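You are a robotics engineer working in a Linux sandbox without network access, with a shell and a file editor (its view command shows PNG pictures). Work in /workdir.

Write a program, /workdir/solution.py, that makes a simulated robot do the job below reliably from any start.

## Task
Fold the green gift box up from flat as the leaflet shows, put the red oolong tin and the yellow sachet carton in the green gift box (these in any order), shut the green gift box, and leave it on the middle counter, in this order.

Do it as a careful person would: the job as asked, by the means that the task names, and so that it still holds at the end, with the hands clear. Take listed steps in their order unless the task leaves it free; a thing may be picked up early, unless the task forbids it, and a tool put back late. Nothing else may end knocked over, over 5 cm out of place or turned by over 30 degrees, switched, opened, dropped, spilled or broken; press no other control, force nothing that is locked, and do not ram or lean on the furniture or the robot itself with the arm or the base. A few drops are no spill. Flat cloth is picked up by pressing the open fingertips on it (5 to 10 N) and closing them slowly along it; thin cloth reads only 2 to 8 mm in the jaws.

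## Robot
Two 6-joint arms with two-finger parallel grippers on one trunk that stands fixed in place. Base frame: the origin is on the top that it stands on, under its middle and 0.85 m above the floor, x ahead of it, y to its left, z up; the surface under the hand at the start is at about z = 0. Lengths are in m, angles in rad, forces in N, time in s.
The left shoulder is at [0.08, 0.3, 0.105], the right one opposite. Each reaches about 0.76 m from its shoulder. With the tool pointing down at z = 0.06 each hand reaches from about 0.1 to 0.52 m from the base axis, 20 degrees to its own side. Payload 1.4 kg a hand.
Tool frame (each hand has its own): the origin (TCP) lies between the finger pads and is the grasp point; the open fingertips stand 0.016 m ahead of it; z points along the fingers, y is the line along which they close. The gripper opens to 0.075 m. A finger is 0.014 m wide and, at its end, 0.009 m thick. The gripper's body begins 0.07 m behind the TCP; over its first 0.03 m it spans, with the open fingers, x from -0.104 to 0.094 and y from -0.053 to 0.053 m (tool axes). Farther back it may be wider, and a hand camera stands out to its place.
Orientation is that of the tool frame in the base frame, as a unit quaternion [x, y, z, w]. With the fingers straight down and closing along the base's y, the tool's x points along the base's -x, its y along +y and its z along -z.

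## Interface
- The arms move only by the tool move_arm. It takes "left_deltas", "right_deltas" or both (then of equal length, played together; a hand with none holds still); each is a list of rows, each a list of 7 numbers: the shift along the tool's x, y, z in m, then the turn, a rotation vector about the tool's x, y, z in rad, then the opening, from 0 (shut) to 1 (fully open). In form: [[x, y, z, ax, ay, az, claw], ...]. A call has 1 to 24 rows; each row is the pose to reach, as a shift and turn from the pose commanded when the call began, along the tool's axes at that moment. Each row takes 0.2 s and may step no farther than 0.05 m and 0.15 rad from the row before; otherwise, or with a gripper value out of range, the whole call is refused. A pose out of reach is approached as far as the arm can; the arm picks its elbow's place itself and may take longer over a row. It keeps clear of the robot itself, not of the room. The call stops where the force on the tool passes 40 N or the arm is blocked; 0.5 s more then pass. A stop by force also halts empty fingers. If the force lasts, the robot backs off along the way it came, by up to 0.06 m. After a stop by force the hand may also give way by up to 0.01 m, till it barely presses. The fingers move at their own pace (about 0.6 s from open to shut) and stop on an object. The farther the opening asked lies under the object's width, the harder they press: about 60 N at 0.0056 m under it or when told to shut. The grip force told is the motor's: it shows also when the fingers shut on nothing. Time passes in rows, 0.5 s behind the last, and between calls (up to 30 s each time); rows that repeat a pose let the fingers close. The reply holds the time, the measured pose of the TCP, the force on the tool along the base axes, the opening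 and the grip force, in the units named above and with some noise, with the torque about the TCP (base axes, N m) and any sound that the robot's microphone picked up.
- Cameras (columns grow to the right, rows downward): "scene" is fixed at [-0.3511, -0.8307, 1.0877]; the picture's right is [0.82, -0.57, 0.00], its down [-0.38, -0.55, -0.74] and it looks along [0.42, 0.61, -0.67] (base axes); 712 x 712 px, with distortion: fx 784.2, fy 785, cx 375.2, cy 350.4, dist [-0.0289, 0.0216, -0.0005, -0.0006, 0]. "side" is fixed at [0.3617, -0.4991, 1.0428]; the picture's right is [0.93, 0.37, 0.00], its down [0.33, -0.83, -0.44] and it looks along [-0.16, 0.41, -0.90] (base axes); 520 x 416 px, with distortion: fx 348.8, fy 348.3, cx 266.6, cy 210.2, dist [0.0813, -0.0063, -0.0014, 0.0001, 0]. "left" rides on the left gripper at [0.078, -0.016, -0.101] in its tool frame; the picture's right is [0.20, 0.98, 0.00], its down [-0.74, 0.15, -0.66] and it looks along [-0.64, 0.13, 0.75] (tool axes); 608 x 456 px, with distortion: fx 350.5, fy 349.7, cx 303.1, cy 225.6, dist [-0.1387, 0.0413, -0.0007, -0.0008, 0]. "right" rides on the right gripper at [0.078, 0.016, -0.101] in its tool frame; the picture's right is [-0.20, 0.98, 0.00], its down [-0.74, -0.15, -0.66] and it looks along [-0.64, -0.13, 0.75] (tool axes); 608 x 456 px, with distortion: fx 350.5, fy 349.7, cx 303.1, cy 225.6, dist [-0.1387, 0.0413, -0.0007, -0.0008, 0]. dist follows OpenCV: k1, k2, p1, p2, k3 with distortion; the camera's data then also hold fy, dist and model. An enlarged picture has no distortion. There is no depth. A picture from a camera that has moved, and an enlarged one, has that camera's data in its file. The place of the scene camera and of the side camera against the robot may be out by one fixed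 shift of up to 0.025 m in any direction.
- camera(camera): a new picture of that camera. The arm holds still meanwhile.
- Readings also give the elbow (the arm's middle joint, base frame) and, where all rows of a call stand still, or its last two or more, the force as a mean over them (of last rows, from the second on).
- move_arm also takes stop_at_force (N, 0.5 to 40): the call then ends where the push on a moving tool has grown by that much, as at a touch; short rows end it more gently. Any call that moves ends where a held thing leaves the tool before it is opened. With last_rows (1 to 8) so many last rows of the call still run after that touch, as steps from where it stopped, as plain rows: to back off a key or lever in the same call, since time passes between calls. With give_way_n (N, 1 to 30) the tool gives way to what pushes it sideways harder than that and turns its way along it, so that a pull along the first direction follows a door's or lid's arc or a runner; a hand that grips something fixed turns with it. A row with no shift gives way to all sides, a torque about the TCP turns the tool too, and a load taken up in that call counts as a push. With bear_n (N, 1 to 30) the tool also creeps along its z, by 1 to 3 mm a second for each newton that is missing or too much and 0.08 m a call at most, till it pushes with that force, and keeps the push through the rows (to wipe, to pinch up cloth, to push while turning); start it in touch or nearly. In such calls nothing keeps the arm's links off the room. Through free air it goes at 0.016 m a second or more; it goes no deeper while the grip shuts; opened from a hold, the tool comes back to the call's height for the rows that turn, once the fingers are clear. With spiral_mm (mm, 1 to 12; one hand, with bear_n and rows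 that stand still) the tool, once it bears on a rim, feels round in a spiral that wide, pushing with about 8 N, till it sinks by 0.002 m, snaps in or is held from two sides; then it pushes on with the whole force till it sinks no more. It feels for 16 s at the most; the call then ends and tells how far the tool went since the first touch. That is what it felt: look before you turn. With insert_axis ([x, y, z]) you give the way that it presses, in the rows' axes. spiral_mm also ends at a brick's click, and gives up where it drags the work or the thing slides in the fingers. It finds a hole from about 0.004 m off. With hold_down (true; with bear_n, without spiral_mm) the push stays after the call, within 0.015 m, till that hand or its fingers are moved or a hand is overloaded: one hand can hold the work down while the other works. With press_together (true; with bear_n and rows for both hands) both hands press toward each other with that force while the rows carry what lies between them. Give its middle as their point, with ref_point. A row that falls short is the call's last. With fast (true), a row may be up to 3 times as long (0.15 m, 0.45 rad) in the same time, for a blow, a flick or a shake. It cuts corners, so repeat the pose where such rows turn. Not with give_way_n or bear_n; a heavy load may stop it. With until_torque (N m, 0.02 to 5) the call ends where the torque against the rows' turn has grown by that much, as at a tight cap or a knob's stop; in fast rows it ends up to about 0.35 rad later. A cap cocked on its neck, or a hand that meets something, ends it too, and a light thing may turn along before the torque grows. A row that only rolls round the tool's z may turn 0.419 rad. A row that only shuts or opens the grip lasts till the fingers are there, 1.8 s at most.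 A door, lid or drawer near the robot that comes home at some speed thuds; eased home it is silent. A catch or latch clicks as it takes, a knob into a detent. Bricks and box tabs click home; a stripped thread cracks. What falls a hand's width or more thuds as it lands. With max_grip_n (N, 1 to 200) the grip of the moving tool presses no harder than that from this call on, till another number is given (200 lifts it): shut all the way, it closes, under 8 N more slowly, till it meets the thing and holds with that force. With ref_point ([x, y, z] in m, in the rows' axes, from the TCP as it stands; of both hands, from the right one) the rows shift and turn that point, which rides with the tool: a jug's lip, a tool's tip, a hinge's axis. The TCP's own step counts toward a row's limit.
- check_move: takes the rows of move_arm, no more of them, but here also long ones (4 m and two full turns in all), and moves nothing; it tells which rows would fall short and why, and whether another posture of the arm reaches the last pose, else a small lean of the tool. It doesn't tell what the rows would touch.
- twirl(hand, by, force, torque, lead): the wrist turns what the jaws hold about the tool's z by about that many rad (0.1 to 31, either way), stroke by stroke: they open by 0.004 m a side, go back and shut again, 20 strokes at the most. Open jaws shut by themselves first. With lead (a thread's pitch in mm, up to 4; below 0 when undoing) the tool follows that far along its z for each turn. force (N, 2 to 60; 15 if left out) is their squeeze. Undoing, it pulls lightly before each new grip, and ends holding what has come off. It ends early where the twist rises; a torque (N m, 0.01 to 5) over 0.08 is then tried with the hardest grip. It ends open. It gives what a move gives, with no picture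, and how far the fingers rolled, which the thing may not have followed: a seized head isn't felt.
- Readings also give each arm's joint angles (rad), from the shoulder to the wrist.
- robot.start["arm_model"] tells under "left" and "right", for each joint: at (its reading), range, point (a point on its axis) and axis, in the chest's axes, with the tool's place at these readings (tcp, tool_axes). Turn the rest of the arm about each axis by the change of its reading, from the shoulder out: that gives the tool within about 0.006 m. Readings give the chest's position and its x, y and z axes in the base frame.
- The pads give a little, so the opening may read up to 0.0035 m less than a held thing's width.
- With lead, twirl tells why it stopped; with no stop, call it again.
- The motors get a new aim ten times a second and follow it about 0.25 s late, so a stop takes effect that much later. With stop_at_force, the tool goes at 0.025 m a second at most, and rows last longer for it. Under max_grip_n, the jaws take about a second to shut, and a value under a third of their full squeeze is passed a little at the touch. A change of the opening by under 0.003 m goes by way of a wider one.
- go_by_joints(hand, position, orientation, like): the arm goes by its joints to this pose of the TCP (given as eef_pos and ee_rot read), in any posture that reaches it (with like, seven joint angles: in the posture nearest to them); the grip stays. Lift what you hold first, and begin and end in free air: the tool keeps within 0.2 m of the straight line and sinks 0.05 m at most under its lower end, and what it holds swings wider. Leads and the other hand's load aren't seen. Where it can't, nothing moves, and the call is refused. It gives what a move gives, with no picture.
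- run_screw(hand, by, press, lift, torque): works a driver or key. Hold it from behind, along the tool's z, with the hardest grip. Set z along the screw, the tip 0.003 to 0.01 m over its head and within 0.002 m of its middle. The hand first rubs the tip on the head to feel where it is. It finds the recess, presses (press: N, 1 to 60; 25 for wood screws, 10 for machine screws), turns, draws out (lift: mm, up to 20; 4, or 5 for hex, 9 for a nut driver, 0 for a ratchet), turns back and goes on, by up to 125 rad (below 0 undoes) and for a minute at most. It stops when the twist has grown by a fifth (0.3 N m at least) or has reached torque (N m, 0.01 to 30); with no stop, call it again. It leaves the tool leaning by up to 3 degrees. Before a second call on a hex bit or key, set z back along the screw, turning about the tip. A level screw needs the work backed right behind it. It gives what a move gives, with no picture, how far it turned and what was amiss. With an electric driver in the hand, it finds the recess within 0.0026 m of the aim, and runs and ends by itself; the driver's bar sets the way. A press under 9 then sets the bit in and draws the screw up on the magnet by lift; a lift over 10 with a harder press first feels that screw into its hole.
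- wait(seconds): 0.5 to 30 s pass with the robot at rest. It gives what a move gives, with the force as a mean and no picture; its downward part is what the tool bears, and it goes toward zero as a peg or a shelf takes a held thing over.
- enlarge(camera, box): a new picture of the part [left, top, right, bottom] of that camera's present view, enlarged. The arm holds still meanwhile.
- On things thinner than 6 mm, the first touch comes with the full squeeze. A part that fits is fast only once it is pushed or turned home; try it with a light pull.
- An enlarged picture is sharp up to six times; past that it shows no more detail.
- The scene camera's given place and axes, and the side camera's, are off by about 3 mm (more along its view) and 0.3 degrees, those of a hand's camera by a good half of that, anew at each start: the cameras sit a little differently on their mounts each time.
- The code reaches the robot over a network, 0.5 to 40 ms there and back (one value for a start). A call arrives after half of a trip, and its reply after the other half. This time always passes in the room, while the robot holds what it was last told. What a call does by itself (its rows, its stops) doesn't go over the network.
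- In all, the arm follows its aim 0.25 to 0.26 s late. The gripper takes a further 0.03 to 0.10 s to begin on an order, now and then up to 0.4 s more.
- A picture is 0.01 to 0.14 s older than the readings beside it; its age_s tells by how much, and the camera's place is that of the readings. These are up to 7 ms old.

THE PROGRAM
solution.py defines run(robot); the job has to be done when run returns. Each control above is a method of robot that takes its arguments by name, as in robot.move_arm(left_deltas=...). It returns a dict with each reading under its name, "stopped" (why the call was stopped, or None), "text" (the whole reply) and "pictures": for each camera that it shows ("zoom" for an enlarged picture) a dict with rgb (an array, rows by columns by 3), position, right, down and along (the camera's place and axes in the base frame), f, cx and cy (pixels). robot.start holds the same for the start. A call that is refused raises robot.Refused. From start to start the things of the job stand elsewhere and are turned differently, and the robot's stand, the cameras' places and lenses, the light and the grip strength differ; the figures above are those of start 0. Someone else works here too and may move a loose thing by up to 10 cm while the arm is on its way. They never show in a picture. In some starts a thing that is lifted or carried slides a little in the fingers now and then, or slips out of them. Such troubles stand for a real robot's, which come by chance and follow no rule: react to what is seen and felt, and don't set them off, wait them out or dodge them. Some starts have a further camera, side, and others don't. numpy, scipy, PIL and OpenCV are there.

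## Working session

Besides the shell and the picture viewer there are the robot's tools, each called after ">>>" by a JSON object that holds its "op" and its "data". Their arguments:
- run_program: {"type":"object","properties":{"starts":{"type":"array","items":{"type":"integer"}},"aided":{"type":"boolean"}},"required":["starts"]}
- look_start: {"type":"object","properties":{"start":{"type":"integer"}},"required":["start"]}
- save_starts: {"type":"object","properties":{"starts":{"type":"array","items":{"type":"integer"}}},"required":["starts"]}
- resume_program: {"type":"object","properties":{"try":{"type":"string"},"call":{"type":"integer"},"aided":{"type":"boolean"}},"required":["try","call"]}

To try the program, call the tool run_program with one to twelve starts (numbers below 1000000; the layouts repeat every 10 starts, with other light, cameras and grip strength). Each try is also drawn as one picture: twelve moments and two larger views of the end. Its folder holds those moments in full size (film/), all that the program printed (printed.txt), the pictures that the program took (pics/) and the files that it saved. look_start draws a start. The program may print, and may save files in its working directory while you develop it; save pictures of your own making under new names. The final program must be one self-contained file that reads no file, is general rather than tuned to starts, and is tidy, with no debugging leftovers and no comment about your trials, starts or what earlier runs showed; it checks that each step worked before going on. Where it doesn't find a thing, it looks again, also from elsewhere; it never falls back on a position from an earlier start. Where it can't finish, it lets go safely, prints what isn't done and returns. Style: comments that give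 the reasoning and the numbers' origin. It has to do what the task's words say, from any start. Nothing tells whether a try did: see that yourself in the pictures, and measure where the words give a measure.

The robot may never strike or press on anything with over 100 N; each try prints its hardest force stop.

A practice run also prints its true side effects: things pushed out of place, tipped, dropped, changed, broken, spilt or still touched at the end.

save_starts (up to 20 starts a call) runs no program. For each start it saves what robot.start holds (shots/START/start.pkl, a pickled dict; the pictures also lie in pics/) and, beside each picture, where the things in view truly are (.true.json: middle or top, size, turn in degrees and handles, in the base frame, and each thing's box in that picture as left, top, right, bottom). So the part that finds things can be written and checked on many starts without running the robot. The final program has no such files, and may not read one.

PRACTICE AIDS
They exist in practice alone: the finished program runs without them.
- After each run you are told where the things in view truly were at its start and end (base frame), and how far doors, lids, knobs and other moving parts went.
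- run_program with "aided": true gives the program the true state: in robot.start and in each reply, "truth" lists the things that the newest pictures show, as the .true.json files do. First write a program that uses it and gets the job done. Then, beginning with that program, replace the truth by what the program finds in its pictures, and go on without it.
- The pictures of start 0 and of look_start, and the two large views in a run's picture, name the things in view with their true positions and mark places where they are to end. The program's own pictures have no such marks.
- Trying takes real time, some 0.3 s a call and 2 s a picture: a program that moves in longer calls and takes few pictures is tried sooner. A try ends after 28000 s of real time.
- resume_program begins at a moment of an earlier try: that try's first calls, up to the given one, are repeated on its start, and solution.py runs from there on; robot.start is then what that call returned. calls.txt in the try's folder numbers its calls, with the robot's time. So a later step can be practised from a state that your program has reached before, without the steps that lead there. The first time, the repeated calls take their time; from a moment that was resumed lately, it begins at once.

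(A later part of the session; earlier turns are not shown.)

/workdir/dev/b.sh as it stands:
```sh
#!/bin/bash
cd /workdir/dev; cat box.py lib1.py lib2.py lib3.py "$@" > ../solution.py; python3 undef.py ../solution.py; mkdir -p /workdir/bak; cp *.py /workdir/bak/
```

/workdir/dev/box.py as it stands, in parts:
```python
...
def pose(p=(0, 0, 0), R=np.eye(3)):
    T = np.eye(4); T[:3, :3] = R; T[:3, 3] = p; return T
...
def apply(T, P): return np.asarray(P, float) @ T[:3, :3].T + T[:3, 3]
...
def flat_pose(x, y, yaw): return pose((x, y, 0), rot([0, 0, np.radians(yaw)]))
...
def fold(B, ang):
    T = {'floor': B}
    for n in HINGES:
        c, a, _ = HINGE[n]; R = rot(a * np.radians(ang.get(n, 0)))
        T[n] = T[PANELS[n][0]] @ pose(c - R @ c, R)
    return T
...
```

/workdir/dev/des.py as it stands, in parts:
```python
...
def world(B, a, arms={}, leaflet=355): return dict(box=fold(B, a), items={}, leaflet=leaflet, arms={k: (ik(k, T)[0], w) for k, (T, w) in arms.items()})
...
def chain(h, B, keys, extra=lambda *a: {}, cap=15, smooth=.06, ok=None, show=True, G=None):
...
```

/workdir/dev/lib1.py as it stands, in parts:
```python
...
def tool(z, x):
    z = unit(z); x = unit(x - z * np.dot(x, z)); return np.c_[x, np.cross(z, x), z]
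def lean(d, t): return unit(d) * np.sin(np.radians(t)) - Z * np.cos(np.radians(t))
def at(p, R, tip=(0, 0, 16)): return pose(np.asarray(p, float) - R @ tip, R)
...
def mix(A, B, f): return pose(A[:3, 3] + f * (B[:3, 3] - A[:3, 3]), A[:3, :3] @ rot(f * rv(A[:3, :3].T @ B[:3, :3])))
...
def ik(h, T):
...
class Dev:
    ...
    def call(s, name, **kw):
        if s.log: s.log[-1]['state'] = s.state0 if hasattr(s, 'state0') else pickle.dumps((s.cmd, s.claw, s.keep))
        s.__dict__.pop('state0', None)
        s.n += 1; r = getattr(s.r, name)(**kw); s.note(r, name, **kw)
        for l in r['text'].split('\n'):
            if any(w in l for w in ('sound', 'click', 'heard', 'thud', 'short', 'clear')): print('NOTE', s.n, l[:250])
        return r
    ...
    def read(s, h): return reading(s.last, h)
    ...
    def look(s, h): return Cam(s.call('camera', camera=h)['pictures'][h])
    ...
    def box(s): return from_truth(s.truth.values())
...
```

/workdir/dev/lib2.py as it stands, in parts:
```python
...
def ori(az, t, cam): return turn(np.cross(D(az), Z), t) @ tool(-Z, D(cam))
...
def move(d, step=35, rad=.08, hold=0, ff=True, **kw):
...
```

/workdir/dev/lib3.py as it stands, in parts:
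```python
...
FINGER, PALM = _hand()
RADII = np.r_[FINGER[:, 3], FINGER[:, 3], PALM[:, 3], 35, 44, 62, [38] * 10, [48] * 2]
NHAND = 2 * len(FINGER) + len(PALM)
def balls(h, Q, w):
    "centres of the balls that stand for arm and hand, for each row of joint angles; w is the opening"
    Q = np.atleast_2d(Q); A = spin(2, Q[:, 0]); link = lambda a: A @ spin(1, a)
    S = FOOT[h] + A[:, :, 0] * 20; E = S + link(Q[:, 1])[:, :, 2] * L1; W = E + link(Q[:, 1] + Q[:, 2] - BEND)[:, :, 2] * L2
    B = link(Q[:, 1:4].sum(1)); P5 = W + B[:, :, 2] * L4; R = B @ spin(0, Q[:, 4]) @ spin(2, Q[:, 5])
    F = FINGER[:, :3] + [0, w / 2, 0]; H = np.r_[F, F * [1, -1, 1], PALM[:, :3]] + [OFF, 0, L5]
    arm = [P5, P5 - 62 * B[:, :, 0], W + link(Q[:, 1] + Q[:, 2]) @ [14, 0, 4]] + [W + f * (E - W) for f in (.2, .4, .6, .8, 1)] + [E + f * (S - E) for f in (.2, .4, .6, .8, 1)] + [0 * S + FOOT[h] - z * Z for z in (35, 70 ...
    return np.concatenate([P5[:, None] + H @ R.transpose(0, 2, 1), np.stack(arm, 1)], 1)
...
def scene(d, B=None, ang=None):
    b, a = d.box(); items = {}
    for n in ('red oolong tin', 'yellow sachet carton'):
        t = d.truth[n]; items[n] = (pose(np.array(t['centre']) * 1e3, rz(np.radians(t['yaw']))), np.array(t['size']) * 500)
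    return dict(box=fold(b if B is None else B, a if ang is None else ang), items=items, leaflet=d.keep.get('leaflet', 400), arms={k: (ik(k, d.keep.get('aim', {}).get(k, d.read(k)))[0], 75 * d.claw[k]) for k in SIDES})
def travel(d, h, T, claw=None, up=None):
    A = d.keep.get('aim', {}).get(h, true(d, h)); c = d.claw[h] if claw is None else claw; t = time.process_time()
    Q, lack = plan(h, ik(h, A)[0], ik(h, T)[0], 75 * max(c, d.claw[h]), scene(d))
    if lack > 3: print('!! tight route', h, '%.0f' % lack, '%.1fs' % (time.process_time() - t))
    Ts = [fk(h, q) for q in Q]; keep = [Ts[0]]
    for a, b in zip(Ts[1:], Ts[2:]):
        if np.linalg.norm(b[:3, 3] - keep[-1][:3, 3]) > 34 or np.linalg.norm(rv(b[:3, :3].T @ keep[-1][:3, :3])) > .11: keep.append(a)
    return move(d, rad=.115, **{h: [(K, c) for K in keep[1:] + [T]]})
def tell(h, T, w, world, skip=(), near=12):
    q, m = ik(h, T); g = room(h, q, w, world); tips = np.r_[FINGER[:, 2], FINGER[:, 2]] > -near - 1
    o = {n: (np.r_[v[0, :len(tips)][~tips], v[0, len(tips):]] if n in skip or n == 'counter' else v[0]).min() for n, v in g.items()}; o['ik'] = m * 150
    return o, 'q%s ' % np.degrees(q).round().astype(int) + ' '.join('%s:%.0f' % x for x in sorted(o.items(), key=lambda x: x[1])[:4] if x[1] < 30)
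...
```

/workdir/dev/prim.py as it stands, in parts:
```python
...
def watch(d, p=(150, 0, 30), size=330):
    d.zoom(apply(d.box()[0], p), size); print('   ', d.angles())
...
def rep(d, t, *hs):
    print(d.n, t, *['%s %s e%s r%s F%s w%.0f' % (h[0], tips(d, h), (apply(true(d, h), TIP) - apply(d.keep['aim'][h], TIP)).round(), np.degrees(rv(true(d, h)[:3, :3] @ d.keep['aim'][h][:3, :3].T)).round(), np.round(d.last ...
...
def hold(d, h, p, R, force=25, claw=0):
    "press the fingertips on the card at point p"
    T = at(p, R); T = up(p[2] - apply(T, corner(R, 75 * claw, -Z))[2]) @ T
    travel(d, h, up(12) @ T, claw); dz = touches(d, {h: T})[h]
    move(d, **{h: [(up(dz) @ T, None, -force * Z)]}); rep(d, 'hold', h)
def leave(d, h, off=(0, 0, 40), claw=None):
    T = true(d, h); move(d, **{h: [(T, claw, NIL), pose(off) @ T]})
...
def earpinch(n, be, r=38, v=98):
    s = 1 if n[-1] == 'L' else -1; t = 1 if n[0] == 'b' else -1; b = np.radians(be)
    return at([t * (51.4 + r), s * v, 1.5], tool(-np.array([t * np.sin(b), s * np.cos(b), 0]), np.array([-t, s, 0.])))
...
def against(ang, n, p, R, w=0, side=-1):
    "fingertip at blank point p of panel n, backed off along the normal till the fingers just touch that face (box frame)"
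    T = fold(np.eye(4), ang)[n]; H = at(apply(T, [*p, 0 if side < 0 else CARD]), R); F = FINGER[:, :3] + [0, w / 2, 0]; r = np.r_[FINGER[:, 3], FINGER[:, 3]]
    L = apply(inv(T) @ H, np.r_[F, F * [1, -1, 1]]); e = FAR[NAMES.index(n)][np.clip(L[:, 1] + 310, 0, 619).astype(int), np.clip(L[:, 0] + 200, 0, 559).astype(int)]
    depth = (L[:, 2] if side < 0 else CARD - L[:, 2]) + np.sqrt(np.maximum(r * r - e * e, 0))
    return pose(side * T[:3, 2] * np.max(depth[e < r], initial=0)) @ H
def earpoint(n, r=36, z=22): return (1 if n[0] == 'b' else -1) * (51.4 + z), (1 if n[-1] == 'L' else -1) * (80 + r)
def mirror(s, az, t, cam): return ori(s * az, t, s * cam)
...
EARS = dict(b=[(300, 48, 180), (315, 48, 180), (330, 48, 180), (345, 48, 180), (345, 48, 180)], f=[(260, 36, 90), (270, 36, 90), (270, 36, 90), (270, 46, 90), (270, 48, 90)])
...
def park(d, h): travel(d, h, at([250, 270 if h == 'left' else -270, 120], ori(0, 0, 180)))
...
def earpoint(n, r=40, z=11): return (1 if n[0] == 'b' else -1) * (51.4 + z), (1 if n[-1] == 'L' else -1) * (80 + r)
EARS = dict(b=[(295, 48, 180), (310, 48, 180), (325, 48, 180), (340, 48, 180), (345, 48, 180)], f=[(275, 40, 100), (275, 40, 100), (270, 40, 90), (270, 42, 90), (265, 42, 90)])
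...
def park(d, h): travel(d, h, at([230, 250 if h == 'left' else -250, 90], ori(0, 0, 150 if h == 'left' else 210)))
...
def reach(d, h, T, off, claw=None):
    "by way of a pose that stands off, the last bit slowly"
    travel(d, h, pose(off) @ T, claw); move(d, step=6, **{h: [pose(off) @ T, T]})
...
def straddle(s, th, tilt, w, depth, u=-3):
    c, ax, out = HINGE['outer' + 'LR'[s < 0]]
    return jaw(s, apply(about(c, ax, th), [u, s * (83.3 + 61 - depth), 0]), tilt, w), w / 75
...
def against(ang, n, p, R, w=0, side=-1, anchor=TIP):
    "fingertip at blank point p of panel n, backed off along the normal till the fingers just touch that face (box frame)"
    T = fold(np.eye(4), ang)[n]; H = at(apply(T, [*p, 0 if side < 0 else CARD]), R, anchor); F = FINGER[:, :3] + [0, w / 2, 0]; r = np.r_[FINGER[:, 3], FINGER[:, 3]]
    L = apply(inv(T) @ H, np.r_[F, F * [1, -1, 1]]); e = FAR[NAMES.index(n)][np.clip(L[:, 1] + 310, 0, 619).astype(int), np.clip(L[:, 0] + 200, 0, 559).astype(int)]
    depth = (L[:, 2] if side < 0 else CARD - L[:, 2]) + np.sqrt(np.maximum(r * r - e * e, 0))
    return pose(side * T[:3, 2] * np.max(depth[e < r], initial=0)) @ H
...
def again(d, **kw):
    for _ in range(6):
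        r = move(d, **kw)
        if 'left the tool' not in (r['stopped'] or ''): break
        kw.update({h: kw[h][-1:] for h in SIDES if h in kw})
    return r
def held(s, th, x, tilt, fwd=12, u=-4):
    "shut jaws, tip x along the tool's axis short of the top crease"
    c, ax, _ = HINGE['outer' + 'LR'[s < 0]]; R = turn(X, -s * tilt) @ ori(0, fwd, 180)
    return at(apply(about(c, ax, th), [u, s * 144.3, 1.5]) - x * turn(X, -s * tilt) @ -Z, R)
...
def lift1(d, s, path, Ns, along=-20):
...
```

```bash
cd /workdir/dev; cat all.py des.py; cat > t.py <<'E'
from all import *
exec(open('prim.py').read())
B=flat_pose(241,-38,-1)
def gap(TL,wl,TR,wr):
    ql,qr=ik('left',TL)[0],ik('right',TR)[0]
    P,Q=balls('left',ql,wl)[0],balls('right',qr,wr)[0]
    Dm=np.linalg.norm(P[:,None]-Q[None],axis=2)-RADII[:,None]-RADII[None]-8
    i,j=np.unravel_index(Dm.argmin(),Dm.shape); return round(Dm.min()),i,j
print(NHAND,len(FINGER))
TR=at([230,-250,90],ori(0,0,210))
print(gap(at(apply(B,[-8,-108,3]),B[:3,:3]@mirror(-1,75,30,270)),0,TR,0))
for v in (-100,-110,-120):
  for o in ((75,30,270),(90,30,270),(90,42,270),(90,42,180),(75,42,220),(100,42,200)):
    TL=at(apply(B,[-8,v,3]),B[:3,:3]@mirror(-1,*o))
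    print(v,o,round(ik('left',TL)[1],2),[gap(TL,0,B@at([-20,-vv,z],tool(lean(Y,-3),-X)),0) for vv,z in ((218,0),(195,50))])
E
python3 t.py
```

```text
exec(open('/workdir/dev/box.py').read()); exec(open('/workdir/dev/lib1.py').read()); exec(open('/workdir/dev/lib2.py').read()); exec(open('/workdir/dev/lib3.py').read())
from viz import load as loadpic
from PIL import Image
def shots(D):
    "(log entry, last readings, truth so far, Cam) for every picture of a run"
    D=glob.glob('/workdir/runs/%s*'%D)[0]; L=pickle.load(open(D+'/log.pkl','rb')); th={}; out=[]
    fs=sorted(f for f in glob.glob(D+'/pics/*.png') if '/000_' not in f); es=[]
    for e in L:
        if 'left_eef_pos' in e: last=e
        for t in e.get('truth',[]) or []: th[t['name']]=t
        if e['what'] in('camera','enlarge'): es.append((e,last,dict(th)))
    return [(*x,f) for x,f in zip(es[-len(fs):],fs)]
from all import *
exec(open('/workdir/dev/prim.py').read())
def iks(h, p, R):
    P5 = p - R @ [OFF, 0, L5] - FOOT[h]; q1 = np.arctan2(P5[:, 1], P5[:, 0]); M = spin(2, -q1) @ R
    q5 = -np.arcsin(np.clip(M[:, 1, 2],-1,1)); pitch = np.arctan2(M[:, 0, 2], M[:, 2, 2]) % (2 * np.pi); q6 = np.arctan2(M[:, 1, 0], M[:, 1, 1])
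    r = np.hypot(P5[:, 0], P5[:, 1]) - 20 - L4 * np.sin(pitch); z = P5[:, 2] - L4 * np.cos(pitch)
    c = (r * r + z * z - L1 * L1 - L2 * L2) / (2 * L1 * L2); e = np.arccos(np.clip(c, -1, 1)); q2 = np.arctan2(r, z) - np.arctan2(L2 * np.sin(e), L1 + L2 * np.cos(e))
    Q = np.c_[q1, q2, e + BEND, pitch - q2 - e - BEND, q5, q6]
    return Q, np.minimum(np.minimum(Q - LO, HI - Q).min(1), (.97 - c) * 4)
def world(B, a, arms={}, leaflet=355): return dict(box=fold(B, a), items={}, leaflet=leaflet, arms={k: (ik(k, T)[0], w) for k, (T, w) in arms.items()})
def gaps(h, Ts, w, W, skip=(), near=12):
    Q, m = iks(h, Ts[:, :3, 3], Ts[:, :3, :3]); g = room(h, Q, w, W); tips = np.r_[FINGER[:, 2], FINGER[:, 2]] > 16 - near - 1; o = {}
    for n, v in g.items():
        if n in skip: v = v.copy(); v[:, :len(tips)][:, np.r_[FINGER[:, 2], FINGER[:, 2]] > 16 - skip[n] - 1] = 99
        o[n] = v.min(1)
    o['ik'] = m * 130; return o
GRID = np.array([(az, t, (az + 180 + c) % 360) for t in (0, 12, 24, 36, 48, 60, 72) for az in (range(0, 360, 15) if t else [0]) for c in range(-180, 180, 15)])
GR = np.array([ori(*o) for o in GRID])
def chain(h, B, keys, extra=lambda *a: {}, cap=15, smooth=.06, ok=None, show=True, G=None):
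    "keys: (label, world, pose function of R (box frame), w, skip). Best orientation at each key by dynamic programming"
    G, R = (GRID, GR) if G is None else (G, np.array([ori(*o) for o in G])); S = []
    if ok: k = np.array([ok(r) for r in R]); G, R = G[k], R[k]
    for lab, W, f, w, skip in keys:
        T0 = np.array([B @ at(apply(f(R[0]), TIP), r) for r in R]); good = np.where(iks(h, T0[:, :3, 3], T0[:, :3, :3])[1] > 0)[0]
        Ts = np.array([B @ f(R[i]) for i in good]); os = [gaps(h, Ts, w, V, skip) for V in (W if isinstance(W, list) else [W])]; o = {n: np.min([x[n] for x in os], 0) if n in ('wingL', 'wingR', 'tuck', 'lid') else os[0][n] for n in os[0]}; o.update(extra(h, B, Ts, lab)); M = np.array(list(o.values()))
        s = -6 * np.log(np.exp(-np.r_[M, np.full((1, len(good)), cap)] / 6).sum(0)); k = np.argsort(-s)[:500]
        S.append((good[k], s[k], M[:, k], list(o), Ts[k]))
    acc = np.exp(-S[0][1] / 10); back = []
    for a, b in zip(S, S[1:]):
        ang = np.degrees(np.arccos(np.clip((np.einsum('aij,bij->ab', R[a[0]], R[b[0]]) - 1) / 2, -1, 1)))
        c = acc[:, None] + smooth * (ang / 20) ** 2 + 9 * (ang > 50); back.append(c.argmin(0)); acc = c.min(0) + np.exp(-b[1] / 10)
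    i = [acc.argmin()]
    for b in back[::-1]: i.append(b[i[-1]])
    out = []
    for key, s, j in zip(keys, S, i[::-1]):
        out.append((G[s[0][j]], s[4][j])); v = s[2][:, j]
        if show: print(' ', key[0], G[s[0][j]], 'tip', apply(inv(B) @ s[4][j], TIP).round(), 'q', np.degrees(ik(h, s[4][j])[0]).round(), ' '.join('%s:%.0f' % (s[3][m], v[m]) for m in np.argsort(v)[:4]))
    return out
63 19
(-3, np.int64(64), np.int64(49))
-100 (75, 30, 270) 1.1 [(4, np.int64(64), np.int64(65)), (-12, np.int64(41), np.int64(53))]
-100 (90, 30, 270) 1.04 [(3, np.int64(64), np.int64(65)), (-10, np.int64(41), np.int64(49))]
-100 (90, 42, 270) 1.13 [(32, np.int64(14), np.int64(53)), (15, np.int64(41), np.int64(49))]
-100 (90, 42, 180) 0.98 [(78, np.int64(64), np.int64(64)), (59, np.int64(64), np.int64(64))]
-100 (75, 42, 220) 1.07 [(47, np.int64(33), np.int64(49)), (18, np.int64(38), np.int64(53))]
-100 (100, 42, 200) 1.03 [(53, np.int64(38), np.int64(41)), (38, np.int64(38), np.int64(41))]
-110 (75, 30, 270) 1.08 [(-5, np.int64(64), np.int64(65)), (-20, np.int64(41), np.int64(53))]
-110 (90, 30, 270) 1.02 [(-6, np.int64(64), np.int64(65)), (-19, np.int64(41), np.int64(49))]
-110 (90, 42, 270) 1.18 [(23, np.int64(14), np.int64(53)), (5, np.int64(41), np.int64(49))]
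-110 (90, 42, 180) 0.96 [(68, np.int64(64), np.int64(64)), (50, np.int64(64), np.int64(64))]
-110 (75, 42, 220) 1.11 [(37, np.int64(33), np.int64(49)), (9, np.int64(38), np.int64(53))]
-110 (100, 42, 200) 1.04 [(43, np.int64(38), np.int64(41)), (30, np.int64(38), np.int64(41))]
-120 (75, 30, 270) 1.06 [(-14, np.int64(64), np.int64(65)), (-26, np.int64(41), np.int64(53))]
-120 (90, 30, 270) 1.0 [(-16, np.int64(64), np.int64(65)), (-24, np.int64(41), np.int64(49))]
-120 (90, 42, 270) 1.22 [(13, np.int64(14), np.int64(53)), (-5, np.int64(41), np.int64(49))]
-120 (90, 42, 180) 0.95 [(58, np.int64(64), np.int64(64)), (40, np.int64(64), np.int64(64))]
-120 (75, 42, 220) 1.15 [(27, np.int64(33), np.int64(49)), (-1, np.int64(38), np.int64(53))]
-120 (100, 42, 200) 1.04 [(34, np.int64(38), np.int64(41)), (21, np.int64(38), np.int64(41))]
```

```bash
cd /workdir/dev; cat > t.py <<'E'
from des import *
B=flat_pose(241,-38,-1)
a=dict(back=72,bearL=80,fearL=76,fearR=-11,front=77,innerL=12,outerL=29,topL=53,tuck=50,wingR=-5)
L=[B@at([-20,-vv,z],tool(lean(Y,-3),-X)) for vv,z in ((218,0),(195,50))]
for p in ([-10,-105,3],[-20,-115,3]):
  chain('left',B,[('h',world(B,a,{'right':(L[1],0)},400),lambda R:at(p,R),0,{'outerR':30,'floor':30,'topR':30})],extra=lambda h,B,Ts,lab:{'counter':np.full(len(Ts),99.)},cap=40)
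E
python3 t.py
```

```text
  h [300  36 165] tip [ -10. -105.    3.] q [-66.  23. 109.  12.  -3. -49.] lid:12 floor:19 outerR:19 other arm:19
  h [300  36 180] tip [ -20. -115.    3.] q [-67.  23. 110.  11.  -4. -65.] front:7 fearR:15 outerR:18 floor:20
```

```bash
cd /workdir/dev; cat > e31.py <<'E'
FROM = ('059_start9', 188)
def job(d):
    leave(d, 'right', (0, -10, 30)); travel(d, 'right', at([225, -275, 40], ori(0, 0, 180))); B = d.box()[0]
    hold(d, 'left', apply(B, [-10, -106, 3]), B[:3, :3] @ ori(298, 36, 168), force=22)
    lift1(d, -1, [(0, t) for t in (8, 16, 24, 32, 40, 50)], [7, 6, 5, 5, 4, 4])
E
./b.sh prim.py e31.py
```

```text
built
```

>>> {"op": "resume_program", "data": {"try": "059_start9", "call": 188, "aided": true}}

```text
start 9: the program ran to its end; ended at 407 s after 22 calls; force stops 0; side effects: gift box right side is still touched; picture: runs/065_start9/film.png
truly, at the start (base frame, m): green gift box middle [0.133, 0.069, 0.002], turned -102.0 degrees; red oolong tin middle [0.289, 0.321, 0.009], turned 114.0 degrees; green gift box inside top [0.137, 0.068, 0.003], turned -102.0 degrees; yellow sachet carton middle [0.372, -0.156, 0.009], turned 23.0 degrees; middle counter top [0.23, 0.02, 0.0], turned -90.0 degrees; gift box leaflet middle [0.504, 0.117, 0.133], turned -90.0 degrees; green gift box left lid wing middle [0.311, 0.128, 0.002], turned to 0.0 degrees (shut 90.0, open 0.0); green gift box left back ear middle [0.233, 0.153, 0.002], turned to 0.0 degrees (shut 90.0, open 0.0); green gift box left inner wall middle [0.17, 0.246, 0.002], turned to -0.0 degrees (shut 90.0, open 0.0); green gift box left wall top middle [0.163, 0.213, 0.002], turned to -0.0 degrees (shut 90.0, open 0.0); green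 gift box left outer wall middle [0.156, 0.18, 0.002], turned to -0.0 degrees (shut 90.0, open 0.0); green gift box right lid wing middle [0.273, -0.057, 0.002], turned to 0.0 degrees (shut 90.0, open 0.0); green gift box tuck flap middle [0.367, 0.02, 0.002], turned to -0.0 degrees (shut 90.0, open 0.0); green gift box lid middle [0.292, 0.035, 0.002], turned to -0.0 degrees (shut 90.0, open 0.0); green gift box back wall middle [0.213, 0.052, 0.002], turned to -0.0 degrees (shut 90.0, open 0.0); green gift box right back ear middle [0.191, -0.048, 0.002], turned to 0.0 degrees (shut 90.0, open 0.0)
truly, at the end (base frame, m): green gift box middle [0.241, -0.037, 0.002], turned -91.0 degrees; red oolong tin middle [0.299, 0.338, 0.009], turned 126.0 degrees; green gift box inside top [0.245, -0.037, 0.003], turned -91.0 degrees; yellow sachet carton middle [0.372, -0.156, 0.009], turned 23.0 degrees; middle counter top [0.23, 0.02, 0.0], turned -90.0 degrees; green gift box right outer wall middle [0.238, -0.151, 0.001], turned to -0.0 degrees (shut 90.0, open 0.0); green gift box right front ear middle [0.177, -0.137, 0.029], turned to -10.7 degrees (shut 90.0, open 0.0); green gift box right wall top middle [0.238, -0.184, 0.003], turned to 18.9 degrees (shut 90.0, open 0.0); green gift box right back ear middle [0.299, -0.141, 0.029], turned to 0.0 degrees (shut 90.0, open 0.0); green gift box right inner wall middle [0.237, -0.216, 0.013], turned to 0.2 degrees (shut 90.0, open 0.0); green gift box front wall middle [0.183, -0.035, 0.031], turned to 77.1 degrees (shut 90.0, open 0.0); green gift box back wall middle [0.302, -0.038, 0.031], turned to 71.9 degrees (shut 90.0, open 0.0); green gift box right lid wing middle [0.327, -0.133, 0.106], turned to -5.3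 degrees (shut 90.0, open 0.0); green gift box lid middle [0.327, -0.039, 0.107], turned to -0.3 degrees (shut 90.0, open 0.0); green gift box left front ear middle [0.207, 0.05, 0.035], turned to 75.8 degrees (shut 90.0, open 0.0); green gift box left back ear middle [0.283, 0.046, 0.036], turned to 80.0 degrees (shut 90.0, open 0.0)
truly, parts that move: green gift box left lid wing turns from 90 (shut) to 0 (open) degrees: 0 at the start, 0 to 0.2 on the way, 0.2 at the end; green gift box left back ear turns from 90 (shut) to 0 (open) degrees: 0 at the start, 0 to 80.1 on the way, 80 at the end; green gift box left inner wall turns from 90 (shut) to 0 (open) degrees: -0 at the start, -0 to 12.5 on the way, 12.5 at the end; green gift box left wall top turns from 90 (shut) to 0 (open) degrees: -0 at the start, -0 to 52.8 on the way, 52.8 at the end; green gift box left outer wall turns from 90 (shut) to 0 (open) degrees: -0 at the start, -0 to 29.4 on the way, 28.6 at the end; green gift box right lid wing turns from 90 (shut) to 0 (open) degrees: 0 at the start, -5.3 to 0 on the way, -5.3 at the end; green gift box tuck flap turns from 90 (shut) to 0 (open) degrees: -0 at the start, -0 to 49.6 on the way, 49.6 at the end; green gift box lid turns from 90 (shut) to 0 (open) degrees: -0 at the start, -0.3 to -0 on the way, -0.3 at the end
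194 touch left -1.2 F6
195 hold l [ -10.6 -106.4    7.3] e[-1. -1. -1.] r[-1. -0. -0.] F[  2. -10.  17.] w0 [241. -39.   2.] -1 t0 | back=72 bearL=80 fearL=76 fearR=-11 front=77 innerL=12 outerL=29 topL=53 tuck=50 wingR=-5
197 seen r [2.3 0.1 2.1] [-0.6  1.5 -0. ] 0.28 109
198 touch right -0.3 F23
199 pre r [ -23.6 -218.1   -0.7] e[-1.  0.  1.] r[-0.  0.  0.] F[-2. -6. -1.] w0 [241. -38.   2.] -1 t0 | 
202 (0, 8) r [ -23.1 -216.8    9. ] e[-1.  2.  2.] r[ 1.  1. -0.] F[-1. -3. -4.] w0 [241. -37.   2.] -1 t0 | innerR=5 topR=6
203 (0, 16) r [ -23.  -214.4   17.4] e[-1.  3.  1.] r[1. 0. 0.] F[ 0. -4. -3.] w0 [241. -37.   2.] -1 t0 | innerR=9 topR=10
204 (0, 24) r [ -23.1 -210.3   27.5] e[-1.  4.  2.] r[ 1. -0.  0.] F[ 2. -5. -2.] w0 [241. -37.   2.] -1 t0 | innerR=14 topR=14
205 (0, 32) r [ -23.1 -206.    34.8] e[-1.  4.  2.] r[ 1. -0. -0.] F[ 1. -4. -3.] w0 [241. -37.   2.] -1 t0 | topR=22
206 (0, 40) r [ -23.3 -200.5   41.9] e[-1.  5.  1.] r[ 1.  0. -0.] F[-0. -3. -3.] w0 [241. -37.   2.] -1 t0 | topR=30
207 (0, 50) r [ -23.2 -192.1   49.6] e[-1.  5.  1.] r[1. 0. 0.] F[-3. -5. -1.] w0 [241. -37.   2.] -1 t0 | topR=40
210 rest r [ -24.4 -230.4   52.7] e[-2. -2.  2.] r[-0.  0. -1.] F[ 1.  1. -2.] w0 [241. -37.   2.] -1 t0 | innerR=0 topR=19
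```

```bash
cd /workdir/dev
cat > t.py <<'E'
from des import *
B=flat_pose(242,36,0); s=-1
a=dict(back=78,bearL=80,fearL=76,fearR=-11,front=82,innerL=12,outerL=29,topL=53,tuck=50,wingR=-5,topR=19)
def gap(TL,wl,TR,wr):
    ql,qr=ik('left',TL)[0],ik('right',TR)[0]
    P,Q=balls('left',ql,wl)[0],balls('right',qr,wr)[0]
    return round((np.linalg.norm(P[:,None]-Q[None],axis=2)-RADII[:,None]-RADII[None]-8).min())
Ts=[]
for n in ('bearR','fearR'):
    K=np.array(EARS[n[0]])
    for th in (0,90,128): Ts.append(B@against({**a,n:th},n,earpoint(n),mirror(s,*[np.interp(th,[0,45,90,120,150],k) for k in K.T])))
Ts.append(B@held(s,80,30,10)); Ts.append(B@straddle(s,90,35,38,14)[0]); Ts.append(B@straddle(s,90,20,38,24)[0])
W=world(B,a,{},400)
for v,o in ((50,(80,36,280)),(25,(80,36,280)),(15,(80,36,280)),(35,(80,25,280)),(20,(62,36,192)),(15,(65,40,200)),(15,(75,40,240))):
    TL=B@at([-3,v,3],mirror(-1,*o))
    print(v,o,[gap(TL,0,T,0) for T in Ts],tell('left',TL,0,W,('floor',),25)[1])
E
python3 t.py
```

```text
50 (80, 36, 280) [120, 103, 76, 126, 85, 61, 86, 76, 59] q[-44 -15 148  17  20  51] innerL:-11 fearL:-8 bearL:5 tuck:7
25 (80, 36, 280) [95, 79, 52, 102, 62, 39, 64, 54, 34] q[-48 -11 145  15  18  47] innerL:-16 fearL:0 front:2 tuck:3
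15 (80, 36, 280) [85, 69, 42, 92, 53, 30, 56, 46, 24] q[-50  -9 144  14  17  45] innerL:-12 topL:1 front:2 tuck:3
35 (80, 25, 280) [86, 68, 41, 90, 54, 30, 43, 44, 22] q[-51  -5 136  27  12  47] innerL:-9 tuck:-5 fearL:12 front:13
20 (62, 36, 192) [128, 89, 63, 130, 89, 63, 91, 80, 71] q[-42 -10 146   9  11 -34] tuck:-11 wingL:-8 lid:0 fearL:0
15 (65, 40, 200) [128, 85, 59, 126, 84, 58, 89, 74, 69] q[-42 -10 149   4  15 -27] wingL:-8 tuck:-7 lid:-4 fearL:-2
15 (75, 40, 240) [97, 85, 59, 114, 79, 58, 59, 57, 32] q[-44  -9 145   8  19   9] innerL:-14 tuck:-12 topL:-8 outerL:-5
```

```bash
cd /workdir; cut -c1-210 runs/043_start9/printed.txt; echo; head -12 runs/044_start9/printed.txt | cut -c1-200; echo; head -24 runs/049_start9/printed.txt | cut -c1-200
```

```text
    [204.  54.   8.] -27 t3 | back=40.6 bearL=-1.5 bearR=0.8 innerR=0.9 lid=2.5 outerL=0.6 outerR=0.8 topR=1.1 tuck=62.8 wingR=-9.9
65 drag l [163.9  -7.9 133.4] e[-3.  5. -0.] r[-0.  0.  1.] F[-5.  6. -3.] w2 [204.  54.   8.] -27 t3 | back=40.6 bearL=-1.5 bearR=0.8 innerR=0.9 lid=2.5 outerL=0.6 outerR=0.8 topR=1.1 tuck=62.8 wingR=-9.9
    [204.  53.   2.] -27 t0 | back=37.3 bearL=-1.5 bearR=0.8 innerR=0.9 lid=0.9 outerL=0.6 outerR=-1.4 topR=1.1 tuck=50.0 wingR=-9.9
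70 touch right -3.5 F8
71 hold r [  5.9 -36.2   2.4] e[-2. -0. -2.] r[0. 1. 0.] F[ 0.  2. 22.] w0 [204.  53.   2.] -27 t0 | back=37.3 bearL=-1.5 bearR=0.8 fearL=1.2 fearR=1.3 innerR=0.9 lid=0.9 topR=1.1 tuck=50.0 wingR=-9.9
73 seen l [ 4.7  2.2 14.2] [ 0.6  7.8 -0.9] 0.68 85
74 touch left -1.8 F24
75 pre l [-122.3   38.5    0.5] e[-1.  1.  1.] r[0. 0. 0.] F[-4. -1.  4.] w0 [204.  53.   2.] -27 t0 | back=37.3 bearL=-1.5 bearR=0.8 fearL=1.2 fearR=1.3 innerR=0.9 lid=0.9 topR=1.1 tuck=50.0 wingR=-9.9
78 20 l [-117.6   36.2   21.6] e[2. 0. 2.] r[-0.  0.  0.] F[-5.  3. -5.] w0 [205.  53.   2.] -28 t0 | back=36.7 bearL=-1.5 bearR=0.8 fearL=1.2 fearR=1.3 front=19.6 innerR=0.9 lid=0.8 topR=1.0 tuck=50.0 wingR=-9
80 45 l [-103.4   36.9   43.7] e[3. 0. 1.] r[ 0. -1.  0.] F[-8.  7. -0.] w0 [206.  53.   2.] -28 t0 | back=36.7 bearL=-1.5 bearR=0.8 fearL=1.2 fearR=1.3 front=44.9 innerR=0.9 lid=0.8 topR=1.0 tuck=50.0 wingR=-9
82 rest l [-132.3   38.5   48.6] e[0. 4. 1.] r[ 0.  0. -0.] F[-1. -1. -2.] w0 [206.  53.   2.] -28 t0 | back=36.7 bearL=-1.4 bearR=0.8 fearL=1.2 fearR=1.3 front=18.8 innerR=0.9 lid=0.8 topR=1.0 tuck=50.0 wingR=
84 seen l [-0.8 -0.8  5. ] [0.9 0.4 0.3] 0.12 66
85 pre l [-119.5   39.1    1.9] e[-2.  1. -0.] r[-0.  1.  0.] F[-9.  2.  0.] w0 [206.  53.   2.] -28 t0 | back=36.7 bearL=-1.4 bearR=0.8 fearL=1.2 fearR=1.3 front=20.2 innerR=0.9 lid=0.8 topR=1.0 tuck=50.0 wing
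88 45 l [-102.6   39.4   27. ] e[ 1. -1.  1.] r[-0.  1. -0.] F[-8.  4. -1.] w0 [206.  52.   2.] -28 t0 | back=36.7 bearL=-1.4 bearR=0.8 fearL=1.2 fearR=1.3 front=49.6 innerR=0.9 lid=0.8 topR=1.0 tuck=50.0 wingR
90 90 l [-57.1  39.2  44.2] e[ 3. -2. -0.] r[-1. -1.  1.] F[-4.  1. -0.] w0 [206.  52.   2.] -28 t0 | back=36.7 bearL=-1.4 bearR=0.8 fearL=1.2 fearR=1.3 front=95.5 innerR=0.9 lid=0.8 topR=1.0 tuck=50.0 wingR=-9
92 144 l [-28.7  36.8  25.4] e[-8.  2.  1.] r[-0.  2. -1.] F[-3.  6. 14.] w0 [206.  52.   2.] -28 t0 | back=36.7 bearL=-1.4 bearR=0.8 fearL=-14.3 fearR=-14.3 front=142.6 innerR=0.9 lid=0.8 topR=1.0 tuck=50.0 wi
95 rest l [-92.7  40.3  71.9] e[-1.  3.  1.] r[0. 0. 0.] F[-1.  0. -2.] w0 [206.  52.   2.] -29 t0 | back=36.7 bearL=-1.4 bearR=0.8 fearL=-10.9 fearR=-10.9 front=85.1 innerR=0.8 lid=0.7 topR=1.0 tuck=50.0 wingR
    [206.  52.   2.] -29 t0 | back=36.7 bearL=-1.4 bearR=0.8 fearL=-10.9 fearR=-10.9 front=85.1 innerR=0.8 lid=0.7 topR=1.0 tuck=50.0 wingR=-9.9
102 open r [  79.7 -104.3   23.3] e[-4.  1. -1.] r[0. 0. 1.] F[ 0. -2.  3.] w30 [205.  58.   2.] -28 t0 | back=36.1 bearL=-1.4 bearR=0.8 fearL=-10.9 fearR=-10.9 front=85.1 innerR=0.8 lid=0.7 outerR=-0.9 topR=1.
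104 shut r [  80.9 -102.5   24.3] e[-2.  2.  0.] r[ 0. -0.  0.] F[ 1. -2.  1.] w2 [205.  58.   2.] -28 t0 | back=36.6 bearL=-1.4 fearL=-10.9 fearR=-10.9 front=85.1 innerR=0.8 lid=0.8 topR=1.0 tuck=49.9 wingR=-2
106 70 r [  62.6 -103.5   37.7] e[-4.  1.  1.] r[1. 0. 1.] F[3. 1. 2.] w2 [204.  58.   2.] -28 t1 | back=69.2 bearL=-1.4 fearL=-10.9 fearR=-10.9 front=84.9 innerR=0.8 lid=1.0 outerR=-2.2 topR=1.0 tuck=49.9 wing
108 100 r [  41.3 -103.9   38.6] e[-10.   6.  -0.] r[2. 2. 2.] F[-0. -1.  5.] w2 [233.  66.   2.] -11 t0 | back=97.2 bearL=-1.4 bearR=5.5 fearL=-10.9 fearR=-10.9 front=84.8 innerR=0.8 lid=1.6 outerR=-1.6 topR=1
110 125 r [  26.5 -104.    31.1] e[-11.   8.  -1.] r[2. 2. 3.] F[-0. -0.  4.] w2 [268.  73.   1.] -7 t0 | back=122.5 bearL=-1.4 bearR=1.7 fearL=-10.9 fearR=-10.9 front=84.4 innerR=0.8 lid=1.5 topR=0.9 tuck=49.9
112 145 r [  21.3 -105.2   30.1] e[-4.  7.  7.] r[3. 0. 1.] F[-3. -2. 11.] w2 [274.  74.   4.] -9 t2 | back=136.8 bearL=-1.4 bearR=-0.6 fearL=-10.9 fearR=-10.9 front=84.3 innerR=0.8 lid=4.7 topR=1.4 tuck=49.9 w
    [271.  46.   3.] -14 t1 | back=88.0 bearL=-1.4 bearR=-13.5 fearL=-10.8 fearR=-10.8 front=84.1 innerR=0.8 outerR=-2.7 topR=1.1 tuck=49.9 wingR=-9.7
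    [270.  46.   2.] -14 t1 | back=79.1 bearL=-1.4 bearR=0.7 fearL=-10.8 fearR=-10.8 front=84.1 innerR=0.8 outerR=-2.4 topR=1.1 tuck=49.9 wingR=-5.3

123 dragged l [-52.8  32.2  39.8] e[-2.  2.  2.] r[ 0. -0. -0.] F[-1.  5. -1.] w2 [218.   5.   3.] 0 t1 | back=76.7 bearL=-1.4 fearL=-10.8 fearR=-10.8 front=88.6 innerR=0.8 outerL=0.8 topR=1.1 tuck=49
    [218.   5.   2.] 0 t0 | back=76.1 bearL=-1.4 fearL=-10.8 fearR=-10.8 front=85.1 innerR=0.8 outerL=0.6 outerR=-1.3 topR=1.1 tuck=49.8 wingR=-5.4
130 touch right -3.4 F11
131 hold r [  0.2 -40.2  -0.6] e[ 0. -0. -3.] r[-0.  0.  0.] F[ 2.  2. 19.] w0 [218.   5.   2.] 0 t0 | back=76.1 bearL=-1.4 fearL=-10.8 fearR=-10.8 front=85.0 innerR=0.8 outerL=0.6 topR=1.1 tuck=49.8 
134 bearL90 l [18.3 83.4 34.8] e[-3. -6.  3.] r[-2.  0. -1.] F[-1.  4. -1.] w0 [218.   5.   2.] 0 t0 | back=78.4 bearL=99.8 fearL=-10.8 fearR=-10.8 front=85.0 innerR=0.8 outerL=0.6 topR=1.1 tuck=49.8 
NOTE 135 left hand out of reach, approached as far as the arm can: row 6 (row 6: the arm would meet the other arm; short by 0.006 m and 0.017 rad)
FAILED Short() [('run', 464), ('job', 521), ('ear', 512), ('move', 291), ('go', 223)]

132 wall r [-59.4 -47.2  37.8] e[-1. -0. -1.] r[ 0.  1. -0.] F[1. 2. 1.] w2 [243. -36.   2.] 0 t1 | back=75.3 fearL=-10.8 fearR=-10.8 front=81.4 outerR=-2.3 tuck=49.8 wingR=-5.4
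    [243. -36.   2.] 0 t1 | back=75.3 fearL=-10.8 fearR=-10.8 front=81.4 outerR=-2.3 tuck=49.8 wingR=-5.4
136 touch right -4.1 F11
137 hold r [  0.9 -51.3   1.2] e[ 3. -1. -3.] r[-1. -2. -0.] F[ 5.  6. 12.] w0 [242. -36.   2.] 0 t0 | back=75.3 fearL=-10.8 fearR=-10.8 front=81.4 tuck=49.8 wingR=-5.4
141 bearL60 l [ 20.5 109.5  16.7] e[-4.  0. -1.] r[ 0.  0. -0.] F[ 6.  0. -1.] w0 [242. -37.   2.] 0 t0 | back=80.8 bearL=58.4 fearL=-10.8 fearR=-10.8 front=81.4 tuck=49.8 wingR=-5.4
143 bearL128 l [23.1 60.7 18.7] e[ 4. -0.  0.] r[ 0. -1.  0.] F[-3.  5.  0.] w0 [242. -37.   2.] 0 t0 | back=76.4 bearL=136.8 fearL=-10.8 fearR=-10.8 front=81.4 tuck=49.8 wingR=-5.4
    [241. -37.   2.] 0 t0 | back=74.4 bearL=79.9 fearL=-10.8 fearR=-10.8 front=81.4 tuck=49.8 wingR=-5.4
151 fearL60 l [-23.4 108.7  13.9] e[-1.  1. -2.] r[ 0.  0. -0.] F[-4.  4. -2.] w0 [241. -37.   2.] 0 t0 | back=74.4 bearL=79.9 fearL=61.5 fearR=-10.8 front=87.3 tuck=49.7 wingR=-5.4
153 fearL128 l [-17.1  60.1  18.5] e[-1. -2.  2.] r[-0. -1. -1.] F[-1.  4.  1.] w0 [241. -37.   2.] 0 t0 | back=74.4 bearL=80.1 fearL=129.3 fearR=-10.7 front=80.7 tuck=49.7 wingR=-5.4
    [241. -38.   2.] 0 t0 | back=74.4 bearL=73.5 fearL=76.2 fearR=-10.7 front=79.2 tuck=49.7 wingR=-5.4
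158 seen l [ 0.3 -2.5  1.1] [0.5 1.3 0.8] 0.15 95
159 touch left -0.3 F24
160 pre l [-25.  220.4  -0.3] e[0. 0. 0.] r[ 0. -0.  0.] F[-5. 10. -1.] w0 [241. -38.   2.] 0 t0 | back=74.4 bearL=73.5 fearL=76.2 fearR=-10.7 front=79.2 tuck=49.7 wingR=-5.4
163 45 l [-25.4 198.   45.5] e[-0. -5.  2.] r[-1. -1. -0.] F[-1.  8.  2.] w0 [241. -38.   2.] 0 t0 | back=74.3 bearL=73.5 fearL=76.2 fearR=-10.7 front=79.2 innerL=33.0 topL=16.8 tuck=49.7 wingR=-5.4
165 rest l [-27.2 228.7  50.5] e[-2.  1.  2.] r[0. 0. 0.] F[ 1. -0. -4.] w0 [241. -38.   2.] 0 t0 | back=74.3 bearL=73.5 fearL=76.2 fearR=-10.7 front=79.2 innerL=12.7 topL=3.7 tuck=49.7 wingR=-5.3
167 seen l [ 0.4  0.7 -3.1] [ 0.6 -0.1  0.6] 0.14 101
168 pre l [-23.  216.7   7.9] e[ 2.  2. -0.] r[ 1. -1. -0.] F[4. 3. 2.] w0 [241. -38.   2.] 0 t0 | back=74.3 bearL=73.5 fearL=76.2 fearR=-10.7 front=79.2 innerL=12.8 topL=3.5 tuck=49.7 wingR=-5.3
171 45 l [-23.  198.4  35.9] e[ 2. -2.  1.] r[-0. -1. -1.] F[-3.  8. -1.] w0 [241. -38.   2.] 0 t0 | back=74.3 bearL=73.5 fearL=76.2 fearR=-10.7 front=79.2 innerL=32.3 topL=15.2 tuck=49.7 wingR=-5.3
173 90 l [-22.5 146.2  55.7] e[  3. -13.   1.] r[-3. -1. -0.] F[1. 1. 1.] w0 [241. -39.   2.] 0 t0 | back=74.3 bearL=73.5 fearL=76.2 fearR=-10.7 front=79.2 innerL=87.7 outerL=5.1 topL=14.6 tuck=49.7 w
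175 140 l [-22.  123.3  39.2] e[ 3.  2. -1.] r[ 0. -1.  1.] F[ 1. -2.  3.] w0 [241. -39.   2.] 0 t0 | back=74.3 bearL=73.5 fearL=76.2 fearR=-10.7 front=79.2 innerL=123.3 outerL=5.0 topL=14.6 tuck=49.7
177 178 l [-26.9 113.3  17.7] e[-2.  6.  4.] r[ 2. -0. -1.] F[-3. 10. 20.] w0 [241. -39.   2.] 0 t0 | back=74.3 bearL=74.8 fearL=75.5 fearR=-10.7 front=80.5 innerL=155.1 topL=5.8 tuck=49.7 wingR=-5.3
180 rest l [-25.9 166.8  85.7] e[-2.  2.  1.] r[0. 0. 0.] F[ 2.  1. -3.] w0 [240. -39.   2.] 0 t0 | back=74.3 bearL=74.8 fearL=76.2 fearR=-10.7 front=76.8 innerL=89.7 topL=5.4 tuck=49.7 wingR=-5.3
182 seen l [ 1.7  0.2 -1.2] [0.8 0.2 0.8] 0.14 71
183 touch left -1.0 F18
```

```bash
cd /workdir/dev; cat >> prim.py <<'E'
def backfold(d, to, top=156):
    h = 'right'; B, a = d.box(); G = earpinch('bearR', 42)
    def P(th, B=B): return fold(B, dict(back=th))['back'] @ G
    t0 = a['back']; travel(d, h, P(t0) @ pose([0, 0, -45]), .4); move(d, step=10, right=[P(t0)]); move(d, hold=4, right=[(P(t0), 0)])
    move(d, step=10, hold=1, right=[(P(t, mix(B, to, np.clip((t - t0) / 45, 0, 1))), None, -3 * Z) for t in np.linspace(t0, 137, 9)[1:]]); watch(d, (0, 0, 50), 380); rep(d, 'pinchfold', h)
    B, a = d.box(); R = ori(270, 15, 200)
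    def L(th): return B @ against({**a, 'back': th}, 'back', (51.4 + 50, 45), R)
    print(tell('left', L(a['back']), 0, scene(d), ('back',), 25)[1])
    reach(d, 'left', L(a['back'] - 4), [8, 0, 20], 0); move(d, step=3, left=[(L(a['back']), None, -3 * Z)]); rep(d, 'on', 'left')
    A = d.keep['aim'][h]; again(d, step=12, right=[(A, .2, NIL), (A, .2), A @ pose([0, 0, -45])]); rep(d, 'off', h)
    for th in (145, 151, top): move(d, step=3, hold=1, left=[(L(th), None, -6 * Z)]); d.look('left'); rep(d, th, 'left')
    d.call('wait', seconds=6); rep(d, 'held', 'left')
    move(d, step=10, left=[(L(140), None, NIL), L(125), pose([5, 5, 0]) @ L(110), pose([15, 30, 0]) @ L(100), pose([20, 90, 15]) @ L(100)]); d.call('wait', seconds=2); watch(d, (0, 0, 50), 380)
E
cat > e32.py <<'E'
FROM = ('044_start9', 127)
def job(d):
    park(d, 'left'); backfold(d, flat_pose(255, 15, 0))
E
./b.sh prim.py e32.py; sed -n 120,130p ../runs/044_start9/calls.txt
```

```text
built
120 217.9 s move_arm
121 219.0 s move_arm
122 220.6 s move_arm
123 222.9 s move_arm
124 224.4 s move_arm
125 224.4 s enlarge
126 232.2 s move_arm
127 234.1 s move_arm
128 242.1 s move_arm
129 246.9 s move_arm
130 248.6 s move_arm
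```

>>> {"op": "resume_program", "data": {"try": "044_start9", "call": 127, "aided": true}}

```text
start 9: the program ran to its end; ended at 275 s after 21 calls; force stops 0; side effects: none; picture: runs/066_start9/film.png
truly, at the start (base frame, m): green gift box middle [0.133, 0.069, 0.002], turned -102.0 degrees; red oolong tin middle [0.289, 0.321, 0.009], turned 114.0 degrees; green gift box inside top [0.137, 0.068, 0.003], turned -102.0 degrees; yellow sachet carton middle [0.372, -0.156, 0.009], turned 23.0 degrees; middle counter top [0.23, 0.02, 0.0], turned -90.0 degrees; gift box leaflet middle [0.504, 0.117, 0.133], turned -90.0 degrees; green gift box left lid wing middle [0.311, 0.128, 0.002], turned to 0.0 degrees (shut 90.0, open 0.0); green gift box left back ear middle [0.233, 0.153, 0.002], turned to 0.0 degrees (shut 90.0, open 0.0); green gift box left inner wall middle [0.17, 0.246, 0.002], turned to -0.0 degrees (shut 90.0, open 0.0); green gift box left wall top middle [0.163, 0.213, 0.002], turned to -0.0 degrees (shut 90.0, open 0.0); green gift box left outer wall middle [0.156, 0.18, 0.002], turned to -0.0 degrees (shut 90.0, open 0.0); green gift box right lid wing middle [0.273, -0.057, 0.002], turned to 0.0 degrees (shut 90.0, open 0.0); green gift box tuck flap middle [0.367, 0.02, 0.002], turned to -0.0 degrees (shut 90.0, open 0.0); green gift box lid middle [0.292, 0.035, 0.002], turned to -0.0 degrees (shut 90.0, open 0.0); green gift box back wall middle [0.213, 0.052, 0.002], turned to -0.0 degrees (shut 90.0, open 0.0); green gift box right back ear middle [0.191, -0.048, 0.002], turned to 0.0 degrees (shut 90.0, open 0.0)
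truly, at the end (base frame, m): green gift box middle [0.248, 0.026, 0.002], turned -88.0 degrees; red oolong tin middle [0.299, 0.338, 0.009], turned 126.0 degrees; green gift box inside top [0.252, 0.027, 0.004], turned -88.0 degrees; yellow sachet carton middle [0.372, -0.156, 0.009], turned 23.0 degrees; middle counter top [0.23, 0.02, 0.0], turned -90.0 degrees; green gift box right wall top middle [0.254, -0.121, 0.002], turned to 1.0 degrees (shut 90.0, open 0.0); green gift box left lid wing middle [0.298, 0.123, 0.112], turned to 0.2 degrees (shut 90.0, open 0.0); green gift box right inner wall middle [0.255, -0.154, 0.002], turned to 0.8 degrees (shut 90.0, open 0.0); green gift box right outer wall middle [0.252, -0.087, 0.002], turned to -1.3 degrees (shut 90.0, open 0.0); green gift box left back ear middle [0.302, 0.131, 0.03], turned to -12.7 degrees (shut 90.0, open 0.0); green gift box right front ear middle [0.194, -0.078, 0.031], turned to -10.8 degrees (shut 90.0, open 0.0); green gift box right back ear middle [0.309, -0.073, 0.032], turned to -12.7 degrees (shut 90.0, open 0.0); green gift box right lid wing middle [0.306, -0.065, 0.114], turned to -2.9 degrees (shut 90.0, open 0.0); green gift box left wall top middle [0.243, 0.174, 0.002], turned to 0.1 degrees (shut 90.0, open 0.0); green gift box left outer wall middle [0.244, 0.14, 0.002], turned to 0.3 degrees (shut 90.0, open 0.0); green gift box left inner wall middle [0.242, 0.207, 0.002], turned to -0.0 degrees (shut 90.0, open 0.0)
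truly, parts that move: green gift box left lid wing turns from 90 (shut) to 0 (open) degrees: 0 at the start, 0 to 0.2 on the way, 0.2 at the end; green gift box left back ear turns from 90 (shut) to 0 (open) degrees: 0 at the start, -28.8 to 0 on the way, -12.7 at the end; green gift box left inner wall turns from 90 (shut) to 0 (open) degrees: -0 at the start, -0 to -0 on the way, -0 at the end; green gift box left wall top turns from 90 (shut) to 0 (open) degrees: -0 at the start, -0 to 0.1 on the way, 0.1 at the end; green gift box left outer wall turns from 90 (shut) to 0 (open) degrees: -0 at the start, -0.2 to 0.6 on the way, 0.3 at the end; green gift box right lid wing turns from 90 (shut) to 0 (open) degrees: 0 at the start, -5.4 to 0 on the way, -2.9 at the end; green gift box tuck flap turns from 90 (shut) to 0 (open) degrees: -0 at the start, -0 to -0 on the way, -0 at the end; green gift box lid turns from 90 (shut) to 0 (open) degrees: -0 at the start, -0.2 to 1.3 on the way, 1.3 at the end
    [252.  29.   5.] 1 t2 | back=136 bearR=-2 fearL=-11 fearR=-11 front=84 tuck=50 wingR=-3
134 pinchfold r [  17.7 -106.    26.6] e[-7.  6. -1.] r[1. 1. 2.] F[-0.  1.  6.] w1 [252.  29.   5.] 1 t2 | 
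q[-33   6 116  49  12 -55] lid:4 wingL:21 bearL:26
137 on l [20.5 45.6 39.9] e[ 1. -1. -1.] r[-0. -1. -0.] F[ 5. -1.  4.] w0 [253.  27.   3.] 1 t1 | bearL=-2
138 off r [   2.7 -142.8   48.9] e[ 1. -0.  1.] r[ 0. -0. -1.] F[-2.  1. -3.] w15 [252.  26.   2.] 1 t0 | back=134 outerR=-2
140 145 l [17.6 46.5 34.9] e[ 4. -1. -0.] r[-0. -1. -0.] F[3. 2. 9.] w0 [252.  26.   2.] 1 t0 | back=139 bearL=-4 bearR=-4 outerR=-0
142 151 l [15.6 46.  32.8] e[ 5. -2.  2.] r[-0. -1. -0.] F[ 5.  2. 13.] w0 [252.  26.   2.] 1 t0 | back=142 bearL=-10 bearR=-10
144 156 l [13.6 45.8 30.3] e[ 6. -2.  4.] r[-0. -2.  0.] F[ 5.  5. 18.] w0 [252.  26.   2.] 1 t0 | back=146 bearL=-18 bearR=-18
145 held l [13.3 46.1 27.9] e[ 4. -2.  1.] r[-0. -2. -0.] F[ 2.  4. 12.] w0 [251.  26.   2.] 1 t0 | back=149 bearL=-29 bearR=-29
    [248.  26.   2.] 2 t0 | bearL=-13 bearR=-13
```

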